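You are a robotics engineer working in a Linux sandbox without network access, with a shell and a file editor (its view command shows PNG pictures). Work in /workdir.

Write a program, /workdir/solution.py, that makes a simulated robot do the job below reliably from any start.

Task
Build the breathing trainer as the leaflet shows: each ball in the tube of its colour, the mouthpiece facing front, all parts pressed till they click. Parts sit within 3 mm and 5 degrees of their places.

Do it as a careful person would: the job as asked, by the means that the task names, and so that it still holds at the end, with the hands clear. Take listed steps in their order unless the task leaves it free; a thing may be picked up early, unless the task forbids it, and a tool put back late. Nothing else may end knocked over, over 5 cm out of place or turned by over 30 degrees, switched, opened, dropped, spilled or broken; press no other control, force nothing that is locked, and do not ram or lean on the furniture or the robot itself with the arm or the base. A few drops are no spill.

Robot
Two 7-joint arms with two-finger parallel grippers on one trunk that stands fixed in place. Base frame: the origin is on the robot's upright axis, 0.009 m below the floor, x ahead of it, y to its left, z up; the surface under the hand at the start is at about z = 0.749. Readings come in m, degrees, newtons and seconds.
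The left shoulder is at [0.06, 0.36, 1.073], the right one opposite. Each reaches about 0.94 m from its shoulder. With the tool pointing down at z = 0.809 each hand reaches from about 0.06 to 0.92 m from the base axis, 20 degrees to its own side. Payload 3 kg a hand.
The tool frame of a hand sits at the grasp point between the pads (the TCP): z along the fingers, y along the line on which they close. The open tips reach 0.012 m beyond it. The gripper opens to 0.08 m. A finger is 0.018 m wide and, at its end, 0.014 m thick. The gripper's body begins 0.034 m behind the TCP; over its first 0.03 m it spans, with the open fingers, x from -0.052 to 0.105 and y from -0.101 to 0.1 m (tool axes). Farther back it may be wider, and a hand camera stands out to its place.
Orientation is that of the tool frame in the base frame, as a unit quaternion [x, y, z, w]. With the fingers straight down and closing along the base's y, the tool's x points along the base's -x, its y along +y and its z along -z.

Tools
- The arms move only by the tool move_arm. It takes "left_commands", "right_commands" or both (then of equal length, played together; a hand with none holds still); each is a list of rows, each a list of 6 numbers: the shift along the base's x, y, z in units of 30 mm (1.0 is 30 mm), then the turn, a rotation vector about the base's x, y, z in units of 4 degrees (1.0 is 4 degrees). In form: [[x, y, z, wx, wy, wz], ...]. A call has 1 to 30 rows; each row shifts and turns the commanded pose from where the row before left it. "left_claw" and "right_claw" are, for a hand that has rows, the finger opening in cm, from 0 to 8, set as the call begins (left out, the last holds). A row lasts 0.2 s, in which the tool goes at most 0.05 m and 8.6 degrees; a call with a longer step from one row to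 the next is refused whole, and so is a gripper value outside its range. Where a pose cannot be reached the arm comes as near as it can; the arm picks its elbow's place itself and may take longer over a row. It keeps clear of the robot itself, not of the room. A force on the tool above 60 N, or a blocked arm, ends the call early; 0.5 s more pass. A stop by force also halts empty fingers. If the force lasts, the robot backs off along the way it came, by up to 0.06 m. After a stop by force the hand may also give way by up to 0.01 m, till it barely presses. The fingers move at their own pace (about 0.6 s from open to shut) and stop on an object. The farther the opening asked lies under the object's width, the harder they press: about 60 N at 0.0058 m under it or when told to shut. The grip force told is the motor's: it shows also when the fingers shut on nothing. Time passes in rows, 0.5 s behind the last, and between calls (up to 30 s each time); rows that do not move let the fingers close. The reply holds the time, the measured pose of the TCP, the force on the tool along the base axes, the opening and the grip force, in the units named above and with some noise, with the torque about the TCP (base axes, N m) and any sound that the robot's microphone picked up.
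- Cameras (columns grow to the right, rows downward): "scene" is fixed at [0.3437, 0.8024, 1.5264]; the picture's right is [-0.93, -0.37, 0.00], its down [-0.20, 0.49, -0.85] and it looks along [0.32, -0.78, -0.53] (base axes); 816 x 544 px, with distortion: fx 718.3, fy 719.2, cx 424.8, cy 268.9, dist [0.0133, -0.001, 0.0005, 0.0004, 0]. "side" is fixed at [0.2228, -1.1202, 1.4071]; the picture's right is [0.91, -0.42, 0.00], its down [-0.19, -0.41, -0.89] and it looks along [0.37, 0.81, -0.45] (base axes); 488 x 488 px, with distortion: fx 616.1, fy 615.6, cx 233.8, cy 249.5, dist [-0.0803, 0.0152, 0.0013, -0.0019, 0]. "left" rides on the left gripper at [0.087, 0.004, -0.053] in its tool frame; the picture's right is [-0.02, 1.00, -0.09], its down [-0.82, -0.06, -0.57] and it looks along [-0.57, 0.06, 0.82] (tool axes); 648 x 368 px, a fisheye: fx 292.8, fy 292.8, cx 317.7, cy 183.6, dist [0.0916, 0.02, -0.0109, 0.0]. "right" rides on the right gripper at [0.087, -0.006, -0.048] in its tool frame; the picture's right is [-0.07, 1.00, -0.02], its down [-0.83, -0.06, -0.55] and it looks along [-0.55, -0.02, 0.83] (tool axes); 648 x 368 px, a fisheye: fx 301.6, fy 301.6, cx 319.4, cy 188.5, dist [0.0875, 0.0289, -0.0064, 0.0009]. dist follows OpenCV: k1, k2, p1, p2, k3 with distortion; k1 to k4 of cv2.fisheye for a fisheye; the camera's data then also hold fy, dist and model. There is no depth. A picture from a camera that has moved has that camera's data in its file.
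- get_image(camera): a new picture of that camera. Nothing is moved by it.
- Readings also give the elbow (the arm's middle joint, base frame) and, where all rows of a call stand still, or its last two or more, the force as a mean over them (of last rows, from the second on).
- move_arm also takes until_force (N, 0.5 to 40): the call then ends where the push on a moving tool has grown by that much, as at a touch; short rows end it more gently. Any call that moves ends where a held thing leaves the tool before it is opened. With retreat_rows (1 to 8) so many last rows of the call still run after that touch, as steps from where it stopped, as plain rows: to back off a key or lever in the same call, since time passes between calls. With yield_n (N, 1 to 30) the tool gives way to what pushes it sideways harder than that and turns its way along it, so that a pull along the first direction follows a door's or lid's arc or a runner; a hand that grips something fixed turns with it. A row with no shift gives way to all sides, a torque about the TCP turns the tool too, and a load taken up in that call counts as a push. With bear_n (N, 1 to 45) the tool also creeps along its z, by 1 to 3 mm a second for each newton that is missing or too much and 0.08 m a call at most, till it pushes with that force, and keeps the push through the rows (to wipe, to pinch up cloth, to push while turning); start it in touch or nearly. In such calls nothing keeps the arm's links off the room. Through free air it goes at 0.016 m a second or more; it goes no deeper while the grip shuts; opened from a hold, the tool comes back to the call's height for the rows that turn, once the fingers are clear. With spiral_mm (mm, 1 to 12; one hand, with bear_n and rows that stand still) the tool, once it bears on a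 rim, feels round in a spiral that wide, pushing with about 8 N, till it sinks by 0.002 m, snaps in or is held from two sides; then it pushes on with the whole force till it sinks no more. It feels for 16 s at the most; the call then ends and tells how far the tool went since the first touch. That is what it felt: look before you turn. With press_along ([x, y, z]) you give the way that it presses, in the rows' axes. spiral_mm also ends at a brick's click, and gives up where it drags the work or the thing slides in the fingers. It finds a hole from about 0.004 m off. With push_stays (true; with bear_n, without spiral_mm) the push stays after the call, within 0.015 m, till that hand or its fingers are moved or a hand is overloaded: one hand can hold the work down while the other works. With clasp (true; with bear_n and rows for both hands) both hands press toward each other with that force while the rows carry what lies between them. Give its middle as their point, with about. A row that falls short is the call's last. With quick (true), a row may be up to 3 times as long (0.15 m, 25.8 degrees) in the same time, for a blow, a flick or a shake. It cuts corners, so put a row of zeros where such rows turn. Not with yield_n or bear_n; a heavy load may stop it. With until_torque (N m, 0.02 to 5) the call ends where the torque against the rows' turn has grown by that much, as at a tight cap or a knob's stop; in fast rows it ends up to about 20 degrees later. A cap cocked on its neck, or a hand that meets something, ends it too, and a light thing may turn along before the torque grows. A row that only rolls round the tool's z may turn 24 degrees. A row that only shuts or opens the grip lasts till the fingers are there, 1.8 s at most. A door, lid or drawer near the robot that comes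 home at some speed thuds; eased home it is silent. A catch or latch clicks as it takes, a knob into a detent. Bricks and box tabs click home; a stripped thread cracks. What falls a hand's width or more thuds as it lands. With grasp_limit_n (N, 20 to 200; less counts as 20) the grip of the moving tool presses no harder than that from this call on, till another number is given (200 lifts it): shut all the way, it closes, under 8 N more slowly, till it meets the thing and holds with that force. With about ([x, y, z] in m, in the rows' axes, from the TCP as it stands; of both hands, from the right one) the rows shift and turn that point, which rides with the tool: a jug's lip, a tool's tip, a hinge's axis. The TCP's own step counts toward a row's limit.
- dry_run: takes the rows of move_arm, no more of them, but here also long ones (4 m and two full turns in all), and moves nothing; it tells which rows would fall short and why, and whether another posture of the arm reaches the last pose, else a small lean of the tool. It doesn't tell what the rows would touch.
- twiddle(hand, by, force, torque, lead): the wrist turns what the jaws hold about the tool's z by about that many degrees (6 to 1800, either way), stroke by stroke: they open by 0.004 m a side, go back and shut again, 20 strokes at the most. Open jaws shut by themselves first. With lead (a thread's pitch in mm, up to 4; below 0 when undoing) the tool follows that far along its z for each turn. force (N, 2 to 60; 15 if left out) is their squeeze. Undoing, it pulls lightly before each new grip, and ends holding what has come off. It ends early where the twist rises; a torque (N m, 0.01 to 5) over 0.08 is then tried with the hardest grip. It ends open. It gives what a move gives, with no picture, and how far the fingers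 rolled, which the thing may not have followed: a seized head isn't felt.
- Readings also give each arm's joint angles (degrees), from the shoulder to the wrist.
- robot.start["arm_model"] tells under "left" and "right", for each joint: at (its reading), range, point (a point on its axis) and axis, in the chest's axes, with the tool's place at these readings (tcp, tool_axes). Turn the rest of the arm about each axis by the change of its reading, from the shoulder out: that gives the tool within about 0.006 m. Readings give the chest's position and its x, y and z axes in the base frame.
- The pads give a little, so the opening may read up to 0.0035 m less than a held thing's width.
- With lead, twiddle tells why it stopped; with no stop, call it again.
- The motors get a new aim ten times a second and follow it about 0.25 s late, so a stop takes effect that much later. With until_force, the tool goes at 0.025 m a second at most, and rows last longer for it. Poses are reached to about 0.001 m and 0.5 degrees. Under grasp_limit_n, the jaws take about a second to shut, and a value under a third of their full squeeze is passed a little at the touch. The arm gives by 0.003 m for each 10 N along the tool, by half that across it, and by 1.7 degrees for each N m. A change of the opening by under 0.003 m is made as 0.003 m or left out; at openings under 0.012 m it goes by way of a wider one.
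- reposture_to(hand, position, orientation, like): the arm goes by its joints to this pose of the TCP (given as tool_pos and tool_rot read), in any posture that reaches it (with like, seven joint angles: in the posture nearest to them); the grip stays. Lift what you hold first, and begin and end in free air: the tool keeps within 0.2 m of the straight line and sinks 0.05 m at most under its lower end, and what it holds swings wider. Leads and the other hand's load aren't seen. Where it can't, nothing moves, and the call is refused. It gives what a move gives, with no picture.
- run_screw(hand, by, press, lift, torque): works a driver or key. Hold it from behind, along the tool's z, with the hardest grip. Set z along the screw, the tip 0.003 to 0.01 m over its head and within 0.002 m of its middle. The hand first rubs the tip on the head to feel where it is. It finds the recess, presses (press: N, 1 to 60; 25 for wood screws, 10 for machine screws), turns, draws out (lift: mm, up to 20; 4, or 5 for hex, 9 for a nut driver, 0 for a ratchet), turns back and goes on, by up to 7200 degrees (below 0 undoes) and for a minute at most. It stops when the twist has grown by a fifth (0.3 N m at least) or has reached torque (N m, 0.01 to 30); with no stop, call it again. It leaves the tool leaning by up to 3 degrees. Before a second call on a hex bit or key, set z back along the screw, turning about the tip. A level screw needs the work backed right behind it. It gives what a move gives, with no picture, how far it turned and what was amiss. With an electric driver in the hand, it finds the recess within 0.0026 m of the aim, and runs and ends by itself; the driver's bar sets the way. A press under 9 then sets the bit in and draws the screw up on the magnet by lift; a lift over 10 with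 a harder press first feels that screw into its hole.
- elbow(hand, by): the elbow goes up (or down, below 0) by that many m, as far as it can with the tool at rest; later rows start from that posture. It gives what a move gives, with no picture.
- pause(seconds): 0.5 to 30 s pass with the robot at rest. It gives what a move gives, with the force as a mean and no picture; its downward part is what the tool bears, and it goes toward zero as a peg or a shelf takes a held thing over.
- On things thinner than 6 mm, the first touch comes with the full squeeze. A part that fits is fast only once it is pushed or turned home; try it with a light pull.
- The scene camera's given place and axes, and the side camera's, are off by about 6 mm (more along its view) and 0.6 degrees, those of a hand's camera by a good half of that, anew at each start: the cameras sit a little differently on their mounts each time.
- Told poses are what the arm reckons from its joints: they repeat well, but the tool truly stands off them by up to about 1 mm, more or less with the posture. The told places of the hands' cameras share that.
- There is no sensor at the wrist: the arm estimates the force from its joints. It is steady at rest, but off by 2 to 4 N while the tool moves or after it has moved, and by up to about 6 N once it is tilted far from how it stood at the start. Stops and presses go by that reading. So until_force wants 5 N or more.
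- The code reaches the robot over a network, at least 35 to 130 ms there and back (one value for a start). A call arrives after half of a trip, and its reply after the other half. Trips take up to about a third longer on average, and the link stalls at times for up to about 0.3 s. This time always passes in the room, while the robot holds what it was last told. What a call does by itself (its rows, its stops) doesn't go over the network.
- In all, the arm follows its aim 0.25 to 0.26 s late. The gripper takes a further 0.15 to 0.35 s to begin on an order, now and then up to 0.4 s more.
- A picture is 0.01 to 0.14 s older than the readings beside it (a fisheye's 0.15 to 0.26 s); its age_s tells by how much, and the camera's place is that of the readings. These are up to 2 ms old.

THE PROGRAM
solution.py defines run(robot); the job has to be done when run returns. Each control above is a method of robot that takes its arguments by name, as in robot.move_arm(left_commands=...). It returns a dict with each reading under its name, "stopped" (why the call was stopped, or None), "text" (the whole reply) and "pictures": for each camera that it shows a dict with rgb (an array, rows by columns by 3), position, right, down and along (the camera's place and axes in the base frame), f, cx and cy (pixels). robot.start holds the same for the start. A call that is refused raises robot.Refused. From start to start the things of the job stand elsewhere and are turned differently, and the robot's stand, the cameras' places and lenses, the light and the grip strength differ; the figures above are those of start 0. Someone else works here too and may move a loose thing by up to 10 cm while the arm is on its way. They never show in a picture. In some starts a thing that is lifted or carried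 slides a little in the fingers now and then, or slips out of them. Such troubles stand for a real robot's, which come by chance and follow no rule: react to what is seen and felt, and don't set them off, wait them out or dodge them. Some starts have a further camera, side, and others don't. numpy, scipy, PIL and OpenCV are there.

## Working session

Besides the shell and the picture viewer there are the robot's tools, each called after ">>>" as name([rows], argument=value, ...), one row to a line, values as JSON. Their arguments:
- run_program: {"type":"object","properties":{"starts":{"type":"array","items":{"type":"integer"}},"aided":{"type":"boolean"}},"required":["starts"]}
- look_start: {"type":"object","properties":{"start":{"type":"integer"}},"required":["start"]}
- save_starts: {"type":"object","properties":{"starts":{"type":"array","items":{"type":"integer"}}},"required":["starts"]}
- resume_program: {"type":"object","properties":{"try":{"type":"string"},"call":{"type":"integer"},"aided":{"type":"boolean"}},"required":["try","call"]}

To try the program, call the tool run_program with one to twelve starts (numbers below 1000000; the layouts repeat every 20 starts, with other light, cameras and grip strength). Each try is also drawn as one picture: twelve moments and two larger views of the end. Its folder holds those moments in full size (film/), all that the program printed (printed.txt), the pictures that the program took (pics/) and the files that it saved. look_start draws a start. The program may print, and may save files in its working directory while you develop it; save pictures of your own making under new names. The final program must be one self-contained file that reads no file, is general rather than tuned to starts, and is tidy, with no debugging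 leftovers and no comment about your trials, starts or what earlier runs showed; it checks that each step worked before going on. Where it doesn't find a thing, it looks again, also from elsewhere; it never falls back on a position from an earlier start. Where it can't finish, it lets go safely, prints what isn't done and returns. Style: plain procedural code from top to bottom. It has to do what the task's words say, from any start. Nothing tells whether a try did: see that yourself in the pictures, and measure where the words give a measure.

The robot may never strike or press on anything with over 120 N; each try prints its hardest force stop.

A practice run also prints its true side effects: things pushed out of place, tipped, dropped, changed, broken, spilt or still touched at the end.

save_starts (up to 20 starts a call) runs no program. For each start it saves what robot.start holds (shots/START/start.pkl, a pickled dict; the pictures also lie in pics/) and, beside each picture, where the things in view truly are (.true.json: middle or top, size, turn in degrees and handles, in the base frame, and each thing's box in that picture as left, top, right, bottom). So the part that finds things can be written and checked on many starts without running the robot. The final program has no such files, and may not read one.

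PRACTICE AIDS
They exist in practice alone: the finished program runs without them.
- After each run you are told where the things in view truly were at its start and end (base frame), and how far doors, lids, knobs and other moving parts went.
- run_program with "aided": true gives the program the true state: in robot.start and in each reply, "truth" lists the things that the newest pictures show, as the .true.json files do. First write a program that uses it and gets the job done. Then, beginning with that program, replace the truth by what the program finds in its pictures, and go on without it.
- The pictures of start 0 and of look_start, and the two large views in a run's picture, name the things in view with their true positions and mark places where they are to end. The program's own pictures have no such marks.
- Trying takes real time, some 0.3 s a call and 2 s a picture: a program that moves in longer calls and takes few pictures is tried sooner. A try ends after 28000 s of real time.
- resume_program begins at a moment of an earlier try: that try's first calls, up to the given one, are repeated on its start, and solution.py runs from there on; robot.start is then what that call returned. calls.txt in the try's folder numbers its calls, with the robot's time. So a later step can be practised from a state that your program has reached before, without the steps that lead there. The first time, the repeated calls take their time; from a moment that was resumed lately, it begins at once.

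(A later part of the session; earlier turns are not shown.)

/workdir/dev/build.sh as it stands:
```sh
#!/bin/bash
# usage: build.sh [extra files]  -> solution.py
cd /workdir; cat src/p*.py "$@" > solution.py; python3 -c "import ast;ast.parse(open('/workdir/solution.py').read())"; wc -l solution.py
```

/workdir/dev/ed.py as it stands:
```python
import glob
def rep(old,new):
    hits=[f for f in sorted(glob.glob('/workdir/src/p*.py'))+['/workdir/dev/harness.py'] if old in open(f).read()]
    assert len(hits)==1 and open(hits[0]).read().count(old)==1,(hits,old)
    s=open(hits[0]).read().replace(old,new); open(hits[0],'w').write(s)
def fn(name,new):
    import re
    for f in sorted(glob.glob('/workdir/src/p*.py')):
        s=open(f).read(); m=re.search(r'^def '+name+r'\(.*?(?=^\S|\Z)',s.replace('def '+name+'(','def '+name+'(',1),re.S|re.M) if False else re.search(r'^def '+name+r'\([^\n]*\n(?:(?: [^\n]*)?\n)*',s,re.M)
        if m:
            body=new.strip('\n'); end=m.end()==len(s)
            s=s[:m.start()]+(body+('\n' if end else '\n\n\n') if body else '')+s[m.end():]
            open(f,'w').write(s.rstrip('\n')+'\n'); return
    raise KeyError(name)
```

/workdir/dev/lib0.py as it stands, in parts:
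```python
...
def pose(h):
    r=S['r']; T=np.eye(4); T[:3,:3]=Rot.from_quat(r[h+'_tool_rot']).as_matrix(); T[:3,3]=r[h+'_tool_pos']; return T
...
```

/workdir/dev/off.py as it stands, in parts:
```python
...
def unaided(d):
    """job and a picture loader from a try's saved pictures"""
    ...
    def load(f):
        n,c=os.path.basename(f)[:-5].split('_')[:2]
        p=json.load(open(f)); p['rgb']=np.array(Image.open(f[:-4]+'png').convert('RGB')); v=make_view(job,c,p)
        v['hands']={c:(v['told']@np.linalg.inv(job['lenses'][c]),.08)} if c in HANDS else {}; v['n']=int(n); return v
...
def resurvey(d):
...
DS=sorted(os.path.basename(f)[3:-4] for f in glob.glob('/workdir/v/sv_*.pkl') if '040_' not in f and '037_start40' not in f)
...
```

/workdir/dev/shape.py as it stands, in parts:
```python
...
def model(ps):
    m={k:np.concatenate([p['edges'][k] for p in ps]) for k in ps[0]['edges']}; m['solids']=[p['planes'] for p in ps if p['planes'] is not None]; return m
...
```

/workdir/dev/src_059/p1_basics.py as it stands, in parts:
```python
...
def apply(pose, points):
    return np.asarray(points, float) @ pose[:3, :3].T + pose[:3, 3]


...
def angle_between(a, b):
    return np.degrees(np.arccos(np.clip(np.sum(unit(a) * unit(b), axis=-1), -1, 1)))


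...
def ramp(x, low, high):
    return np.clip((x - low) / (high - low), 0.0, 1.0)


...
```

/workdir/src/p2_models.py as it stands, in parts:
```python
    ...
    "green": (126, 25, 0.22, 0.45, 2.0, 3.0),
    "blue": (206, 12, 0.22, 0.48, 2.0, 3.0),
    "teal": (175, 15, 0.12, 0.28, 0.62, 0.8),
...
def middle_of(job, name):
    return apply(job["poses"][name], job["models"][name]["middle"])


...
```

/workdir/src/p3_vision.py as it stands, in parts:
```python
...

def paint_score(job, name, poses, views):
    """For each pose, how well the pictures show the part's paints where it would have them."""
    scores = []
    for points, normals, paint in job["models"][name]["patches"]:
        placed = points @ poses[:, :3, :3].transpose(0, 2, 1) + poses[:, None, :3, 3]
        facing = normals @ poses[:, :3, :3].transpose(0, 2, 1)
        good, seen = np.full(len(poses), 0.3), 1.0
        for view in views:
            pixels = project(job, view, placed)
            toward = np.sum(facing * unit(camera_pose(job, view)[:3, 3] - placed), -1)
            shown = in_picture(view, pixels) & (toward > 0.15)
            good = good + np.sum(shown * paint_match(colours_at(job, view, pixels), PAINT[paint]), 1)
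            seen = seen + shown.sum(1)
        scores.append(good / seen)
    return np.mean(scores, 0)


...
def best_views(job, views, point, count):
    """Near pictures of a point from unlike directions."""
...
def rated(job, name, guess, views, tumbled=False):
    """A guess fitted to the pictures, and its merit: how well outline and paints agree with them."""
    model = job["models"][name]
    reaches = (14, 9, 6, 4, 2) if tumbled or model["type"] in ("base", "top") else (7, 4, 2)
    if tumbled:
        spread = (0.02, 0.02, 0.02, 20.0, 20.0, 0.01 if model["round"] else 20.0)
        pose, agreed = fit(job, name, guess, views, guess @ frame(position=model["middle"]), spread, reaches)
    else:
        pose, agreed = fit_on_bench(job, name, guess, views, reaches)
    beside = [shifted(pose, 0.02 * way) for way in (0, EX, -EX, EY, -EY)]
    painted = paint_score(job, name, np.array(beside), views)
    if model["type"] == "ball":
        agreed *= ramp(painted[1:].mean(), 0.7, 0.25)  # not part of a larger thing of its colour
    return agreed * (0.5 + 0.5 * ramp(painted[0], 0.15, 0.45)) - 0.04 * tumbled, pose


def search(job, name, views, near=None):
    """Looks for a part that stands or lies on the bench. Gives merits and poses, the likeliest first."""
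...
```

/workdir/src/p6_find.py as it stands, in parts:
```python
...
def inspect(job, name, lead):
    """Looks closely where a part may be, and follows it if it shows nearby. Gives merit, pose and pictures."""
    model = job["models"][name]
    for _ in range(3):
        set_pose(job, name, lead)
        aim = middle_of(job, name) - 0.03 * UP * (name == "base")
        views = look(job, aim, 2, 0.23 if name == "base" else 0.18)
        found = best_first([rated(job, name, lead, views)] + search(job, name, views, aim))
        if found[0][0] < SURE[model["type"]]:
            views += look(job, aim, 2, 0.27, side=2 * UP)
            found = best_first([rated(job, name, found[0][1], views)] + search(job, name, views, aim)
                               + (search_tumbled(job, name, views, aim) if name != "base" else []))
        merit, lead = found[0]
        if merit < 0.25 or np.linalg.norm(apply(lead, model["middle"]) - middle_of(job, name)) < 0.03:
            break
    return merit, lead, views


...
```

View /workdir/v/m.png

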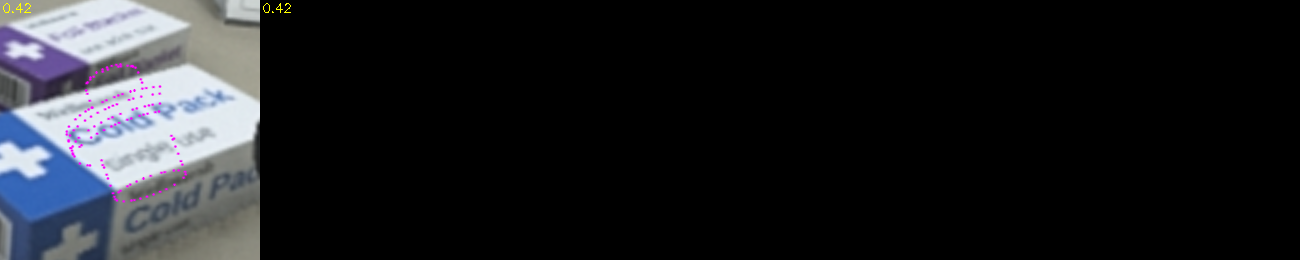

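```bash
cd /workdir && cat > dev/t1.py <<'E'
exec(open('/workdir/dev/off.py').read())
print(len(DS))
for d in DS:
    job,groups,close=resurvey(d); V=[g[0] for g in groups]
    old=job['poses'].pop('filter',None)
    r=search(job,'filter',V); m,p=r[0]; mid=job['models']['filter']['middle']
    W=best_views(job,V,apply(p,mid),4)
    def sc(p,W): return paint_score(dict(job,models={'f':dict(patches=job['models']['filter']['patches'][:1])}),'f',p[None],W)[0].round(2)
    riv=[(m2,p2) for m2,p2 in r if np.linalg.norm(apply(p2,mid)-apply(p,mid))>.04][:1]
    print(d,round(m,2),apply(p,mid),'moved',None if old is None else np.linalg.norm(apply(p,mid)-apply(old,mid)).round(3),'up',p[2,2].round(1),'orange',sc(p,W),[sc(p,[w]) for w in W],'rival',[(round(m2,2),sc(p2,best_views(job,V,apply(p2,mid),4))) for m2,p2 in riv])
E
python3 dev/t1.py
```

```text
52
028_start20 0.46 [ 0.638 -0.202  0.773] moved 0.0 up 1.0 orange 0.23 [0.03, 0.02, 0.51, 0.29] rival [(0.31, 0.01)]
028_start23 0.52 [ 0.648 -0.224  0.765] moved 0.0 up 1.0 orange 0.33 [0.18, 0.2, 0.24, 0.65] rival [(0.39, 0.01)]
028_start27 0.46 [ 0.561 -0.262  0.761] moved 0.0 up 1.0 orange 0.34 [0.03, 0.02, 0.68, 0.52] rival [(0.34, 0.01)]
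028_start28 0.5 [ 0.557 -0.378  0.756] moved 0.0 up 1.0 orange 0.14 [0.03, 0.22] rival [(0.45, 0.01)]
028_start30 0.5 [ 0.598 -0.261  0.761] moved 0.0 up 1.0 orange 0.26 [0.03, 0.31, 0.4] rival [(0.31, 0.01)]
028_start31 0.49 [ 0.586 -0.294  0.764] moved 0.0 up 1.0 orange 0.19 [0.1, 0.29] rival [(0.38, 0.01)]
028_start32 0.48 [ 0.693 -0.238  0.762] moved 0.0 up 1.0 orange 0.18 [0.09, 0.07, 0.18, 0.35] rival [(0.37, 0.01)]
028_start34 0.52 [ 0.623 -0.127  0.76 ] moved 0.0 up 1.0 orange 0.58 [0.3, 0.71, 0.71, 0.24] rival [(0.38, 0.01)]
028_start35 0.51 [ 0.651 -0.15   0.76 ] moved 0.0 up 1.0 orange 0.31 [0.05, 0.48, 0.44, 0.11] rival [(0.38, 0.21)]
028_start36 0.5 [ 0.558 -0.257  0.767] moved 0.0 up 1.0 orange 0.43 [0.2, 0.62, 0.42] rival [(0.32, 0.03)]
034_start21 0.57 [ 0.775 -0.289  0.773] moved 0.0 up 1.0 orange 0.64 [0.5, 0.71, 0.68, 0.58] rival [(0.3, 0.01)]
034_start22 0.52 [ 0.531 -0.521  0.765] moved 0.0 up 1.0 orange 0.24 [0.03, 0.38] rival [(0.34, 0.16)]
034_start24 0.49 [ 0.571 -0.23   0.776] moved 0.0 up 1.0 orange 0.4 [0.13, 0.75, 0.25] rival [(0.36, 0.01)]
034_start25 0.58 [0.87  0.06  0.761] moved 0.0 up 1.0 orange 0.49 [0.21, 0.48, 0.51, 0.73] rival [(0.37, 0.06)]
034_start26 0.52 [0.659 0.009 0.769] moved 0.0 up 1.0 orange 0.31 [0.04, 0.19, 0.55, 0.33] rival [(0.35, 0.02)]
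034_start29 0.51 [ 0.643 -0.457  0.767] moved 0.0 up 1.0 orange 0.44 [0.26, 0.25, 0.73] rival [(0.35, 0.01)]
034_start33 0.53 [ 0.712 -0.221  0.767] moved 0.0 up 1.0 orange 0.57 [0.58, 0.32, 0.5, 0.8] rival [(0.39, 0.01)]
034_start37 0.5 [ 0.619 -0.4    0.756] moved 0.0 up 1.0 orange 0.35 [0.03, 0.32, 0.68] rival [(0.34, 0.01)]
034_start38 0.51 [ 0.658 -0.17   0.753] moved 0.0 up 1.0 orange 0.41 [0.03, 0.53, 0.73, 0.17] rival [(0.36, 0.01)]
034_start39 0.55 [ 0.602 -0.017  0.76 ] moved 0.0 up 1.0 orange 0.41 [0.56, 0.06, 0.51, 0.46] rival [(0.42, 0.28)]
037_start41 0.51 [ 0.774 -0.289  0.775] moved 0.0 up 1.0 orange 0.49 [0.26, 0.56, 0.6, 0.49] rival [(0.33, 0.01)]
037_start42 0.56 [ 0.533 -0.521  0.765] moved 0.0 up 1.0 orange 0.46 [0.03, 0.72] rival [(0.51, 0.3)]
037_start43 0.6 [ 0.647 -0.224  0.764] moved 0.0 up 1.0 orange 0.62 [0.45, 0.69, 0.68, 0.57] rival [(0.4, 0.01)]
037_start44 0.54 [ 0.571 -0.231  0.772] moved 0.0 up 1.0 orange 0.4 [0.04, 0.4, 0.67] rival [(0.36, 0.01)]
037_start45 0.58 [0.871 0.06  0.761] moved 0.0 up 1.0 orange 0.57 [0.41, 0.63, 0.53, 0.63] rival [(0.36, 0.24)]
037_start46 0.53 [0.659 0.009 0.77 ] moved 0.0 up 1.0 orange 0.41 [0.2, 0.43, 0.31, 0.61] rival [(0.37, 0.01)]
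037_start47 0.47 [ 0.562 -0.262  0.761] moved 0.0 up 1.0 orange 0.09 [0.03, 0.03, 0.23] rival [(0.33, 0.01)]
037_start48 0.44 [ 0.558 -0.377  0.756] moved 0.0 up 1.0 orange 0.06 [0.03, 0.11] rival [(0.42, 0.01)]
037_start49 0.48 [ 0.642 -0.455  0.768] moved 0.0 up 1.0 orange 0.21 [0.03, 0.02, 0.46, 0.25] rival [(0.36, 0.01)]
039_start50 0.54 [ 0.599 -0.258  0.764] moved 0.0 up 1.0 orange 0.59 [0.27, 0.64, 0.74] rival [(0.36, 0.01)]
039_start51 0.49 [ 0.586 -0.294  0.765] moved 0.0 up 1.0 orange 0.23 [0.16, 0.31] rival [(0.39, 0.01)]
039_start52 0.52 [ 0.692 -0.238  0.763] moved 0.0 up 1.0 orange 0.51 [0.26, 0.43, 0.58, 0.67] rival [(0.4, 0.01)]
039_start53 0.54 [ 0.711 -0.223  0.766] moved 0.0 up 1.0 orange 0.5 [0.43, 0.42, 0.6, 0.5] rival [(0.36, 0.01)]
039_start54 0.57 [ 0.623 -0.127  0.762] moved 0.0 up 1.0 orange 0.45 [0.15, 0.41, 0.69, 0.46] rival [(0.32, 0.01)]
039_start55 0.41 [ 0.653 -0.149  0.759] moved 0.0 up 1.0 orange 0.15 [0.04, 0.35, 0.02, 0.18] rival [(0.34, 0.17)]
039_start56 0.49 [ 0.557 -0.258  0.767] moved 0.0 up 1.0 orange 0.29 [0.07, 0.48] rival [(0.36, 0.04)]
039_start57 0.55 [ 0.617 -0.4    0.756] moved 0.0 up 1.0 orange 0.47 [0.3, 0.08, 0.74, 0.52] rival [(0.43, 0.01)]
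039_start58 0.51 [ 0.659 -0.172  0.752] moved 0.0 up 1.0 orange 0.29 [0.03, 0.42, 0.49, 0.13] rival [(0.43, 0.01)]
039_start59 0.5 [ 0.602 -0.018  0.758] moved 0.0 up 1.0 orange 0.22 [0.02, 0.13, 0.53, 0.18] rival [(0.34, 0.18)]
049_start60 0.59 [ 0.638 -0.202  0.774] moved 0.0 up 1.0 orange 0.59 [0.09, 0.56, 0.78, 0.8] rival [(0.33, 0.01)]
049_start61 0.52 [ 0.775 -0.287  0.772] moved 0.0 up 1.0 orange 0.48 [0.03, 0.58, 0.59, 0.61] rival [(0.33, 0.01)]
049_start62 0.48 [ 0.533 -0.521  0.764] moved 0.0 up 1.0 orange 0.22 [0.03, 0.35] rival [(0.4, 0.01)]
049_start63 0.52 [ 0.648 -0.223  0.763] moved 0.0 up 1.0 orange 0.36 [0.08, 0.19, 0.21, 0.81] rival [(0.39, 0.01)]
049_start64 0.54 [ 0.572 -0.23   0.778] moved 0.0 up 1.0 orange 0.57 [0.04, 0.67, 0.82] rival [(0.34, 0.01)]
049_start65 0.35 [0.794 0.687 0.76 ] moved 0.0 up 1.0 orange 0.01 [0.02, 0.02] rival [(0.33, 0.01)]
049_start66 0.46 [0.66  0.009 0.768] moved 0.0 up 1.0 orange 0.14 [0.03, 0.03, 0.25, 0.24] rival [(0.29, 0.01)]
049_start67 0.42 [ 0.562 -0.262  0.76 ] moved 0.0 up 1.0 orange 0.06 [0.03, 0.02, 0.14] rival [(0.34, 0.01)]
049_start68 0.49 [ 0.558 -0.378  0.755] moved 0.0 up 1.0 orange 0.12 [0.03, 0.2] rival [(0.45, 0.01)]
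049_start69 0.54 [ 0.642 -0.455  0.768] moved 0.0 up 1.0 orange 0.48 [0.11, 0.21, 0.69, 0.74] rival [(0.34, 0.29)]
051_start70 0.49 [ 0.6   -0.259  0.764] moved 0.0 up 1.0 orange 0.35 [0.06, 0.26, 0.62] rival [(0.35, 0.03)]
056_start95 0.54 [ 0.651 -0.149  0.761] moved 0.0 up 1.0 orange 0.5 [0.06, 0.65, 0.78, 0.15] rival [(0.39, 0.13)]
059_start105 0.57 [0.872 0.059 0.761] moved 0.0 up 1.0 orange 0.41 [0.28, 0.27, 0.62, 0.44] rival [(0.38, 0.25)]
```

```bash
cd /workdir && cat > dev/e1.py <<'E'
exec(open('/workdir/dev/ed.py').read())
rep('''def paint_score(job, name, poses, views):
    """For each pose, how well the pictures show the part's paints where it would have them."""
    scores = []
    for points, normals, paint in job["models"][name]["patches"]:''','''def paint_score(job, name, poses, views, count=None):
    """For each pose, how well the pictures show the part's paints, or the first few, where it would have them."""
    scores = []
    for points, normals, paint in job["models"][name]["patches"][:count]:''')
rep('''  # not part of a larger thing of its colour
''','''  # not part of a larger thing of its colour
    if model["type"] == "filter":
        agreed *= 0.75 + 0.25 * ramp(paint_score(job, name, pose[None], views, 1)[0], 0.02, 0.06)  # its ring shows
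''')
rep('''        if merit < 0.25 or np.linalg.norm(apply(lead, model["middle"]) - middle_of(job, name)) < 0.03:
            break
    return merit, lead, views''','''        if merit < 0.25 or np.linalg.norm(apply(lead, model["middle"]) - middle_of(job, name)) < 0.03:
            return merit, lead, views
    return 0.0, lead, views''')
rep('"blue": (206, 12,','"blue": (207, 13,')
E
python3 dev/e1.py; cat > dev/t1.py <<'E'
exec(open('/workdir/dev/off.py').read())
# close views of true filters in recent runs
for d in ['049_start66','049_start67','049_start68','037_start47','037_start48','039_start55','028_start28','028_start32','049_start62','037_start49']:
    job,groups,close=resurvey(d); _,fs,load=unaided(d); G=middle_of(job,'filter'); P=job['poses']['filter']; job['poses']={}
    ks=[]
    for f in fs[34:]:
        p=json.load(open(f)); q=np.array(p['position'])
        if angle_between(G-q,np.array(p['along']))<26 and .17<np.linalg.norm(G-q)<.25: ks.append(f)
    n=[int(os.path.basename(f).split('_')[0]) for f in ks]
    pairs=[(a,b) for a,b,i,j in zip(ks,ks[1:],n,n[1:]) if j-i<8]
    out=[]
    for a,b in pairs[-4:]:
        W=[load(a),load(b)]; m,p=rated(job,'filter',P,W); out.append((W[0]['n'],round(m,2),paint_score(job,'filter',p[None],W,1)[0].round(2)))
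    print(d,out)
E
python3 dev/t1.py
```

```text
049_start66 [(1873, 0.51, 0.56), (4045, 0.04, 0.01), (4739, 0.04, 0.01), (6480, 0.03, 0.02)]
049_start67 [(976, 0.61, 0.85), (981, 0.55, 0.65)]
049_start68 [(712, 0.57, 0.64)]
037_start47 [(1116, 0.63, 0.78), (1121, 0.6, 0.84)]
037_start48 [(720, 0.58, 0.78)]
039_start55 [(769, 0.41, 0.4), (815, 0.58, 0.81), (820, 0.57, 0.75)]
028_start28 [(721, 0.55, 0.61)]
028_start32 [(747, 0.59, 0.73)]
049_start62 [(923, 0.51, 0.43)]
037_start49 [(1409, 0.21, 0.02), (1498, 0.22, 0.01), (1549, 0.2, 0.01), (1615, 0.19, 0.01)]
```

```bash
cd /workdir && dev/build.sh && python3 dev/lint.py; cp solution.py dev/final_060.py; rm -rf dev/src_060; cp -r src dev/src_060
```

```text
2344 solution.py
unused: []
long lines []
```

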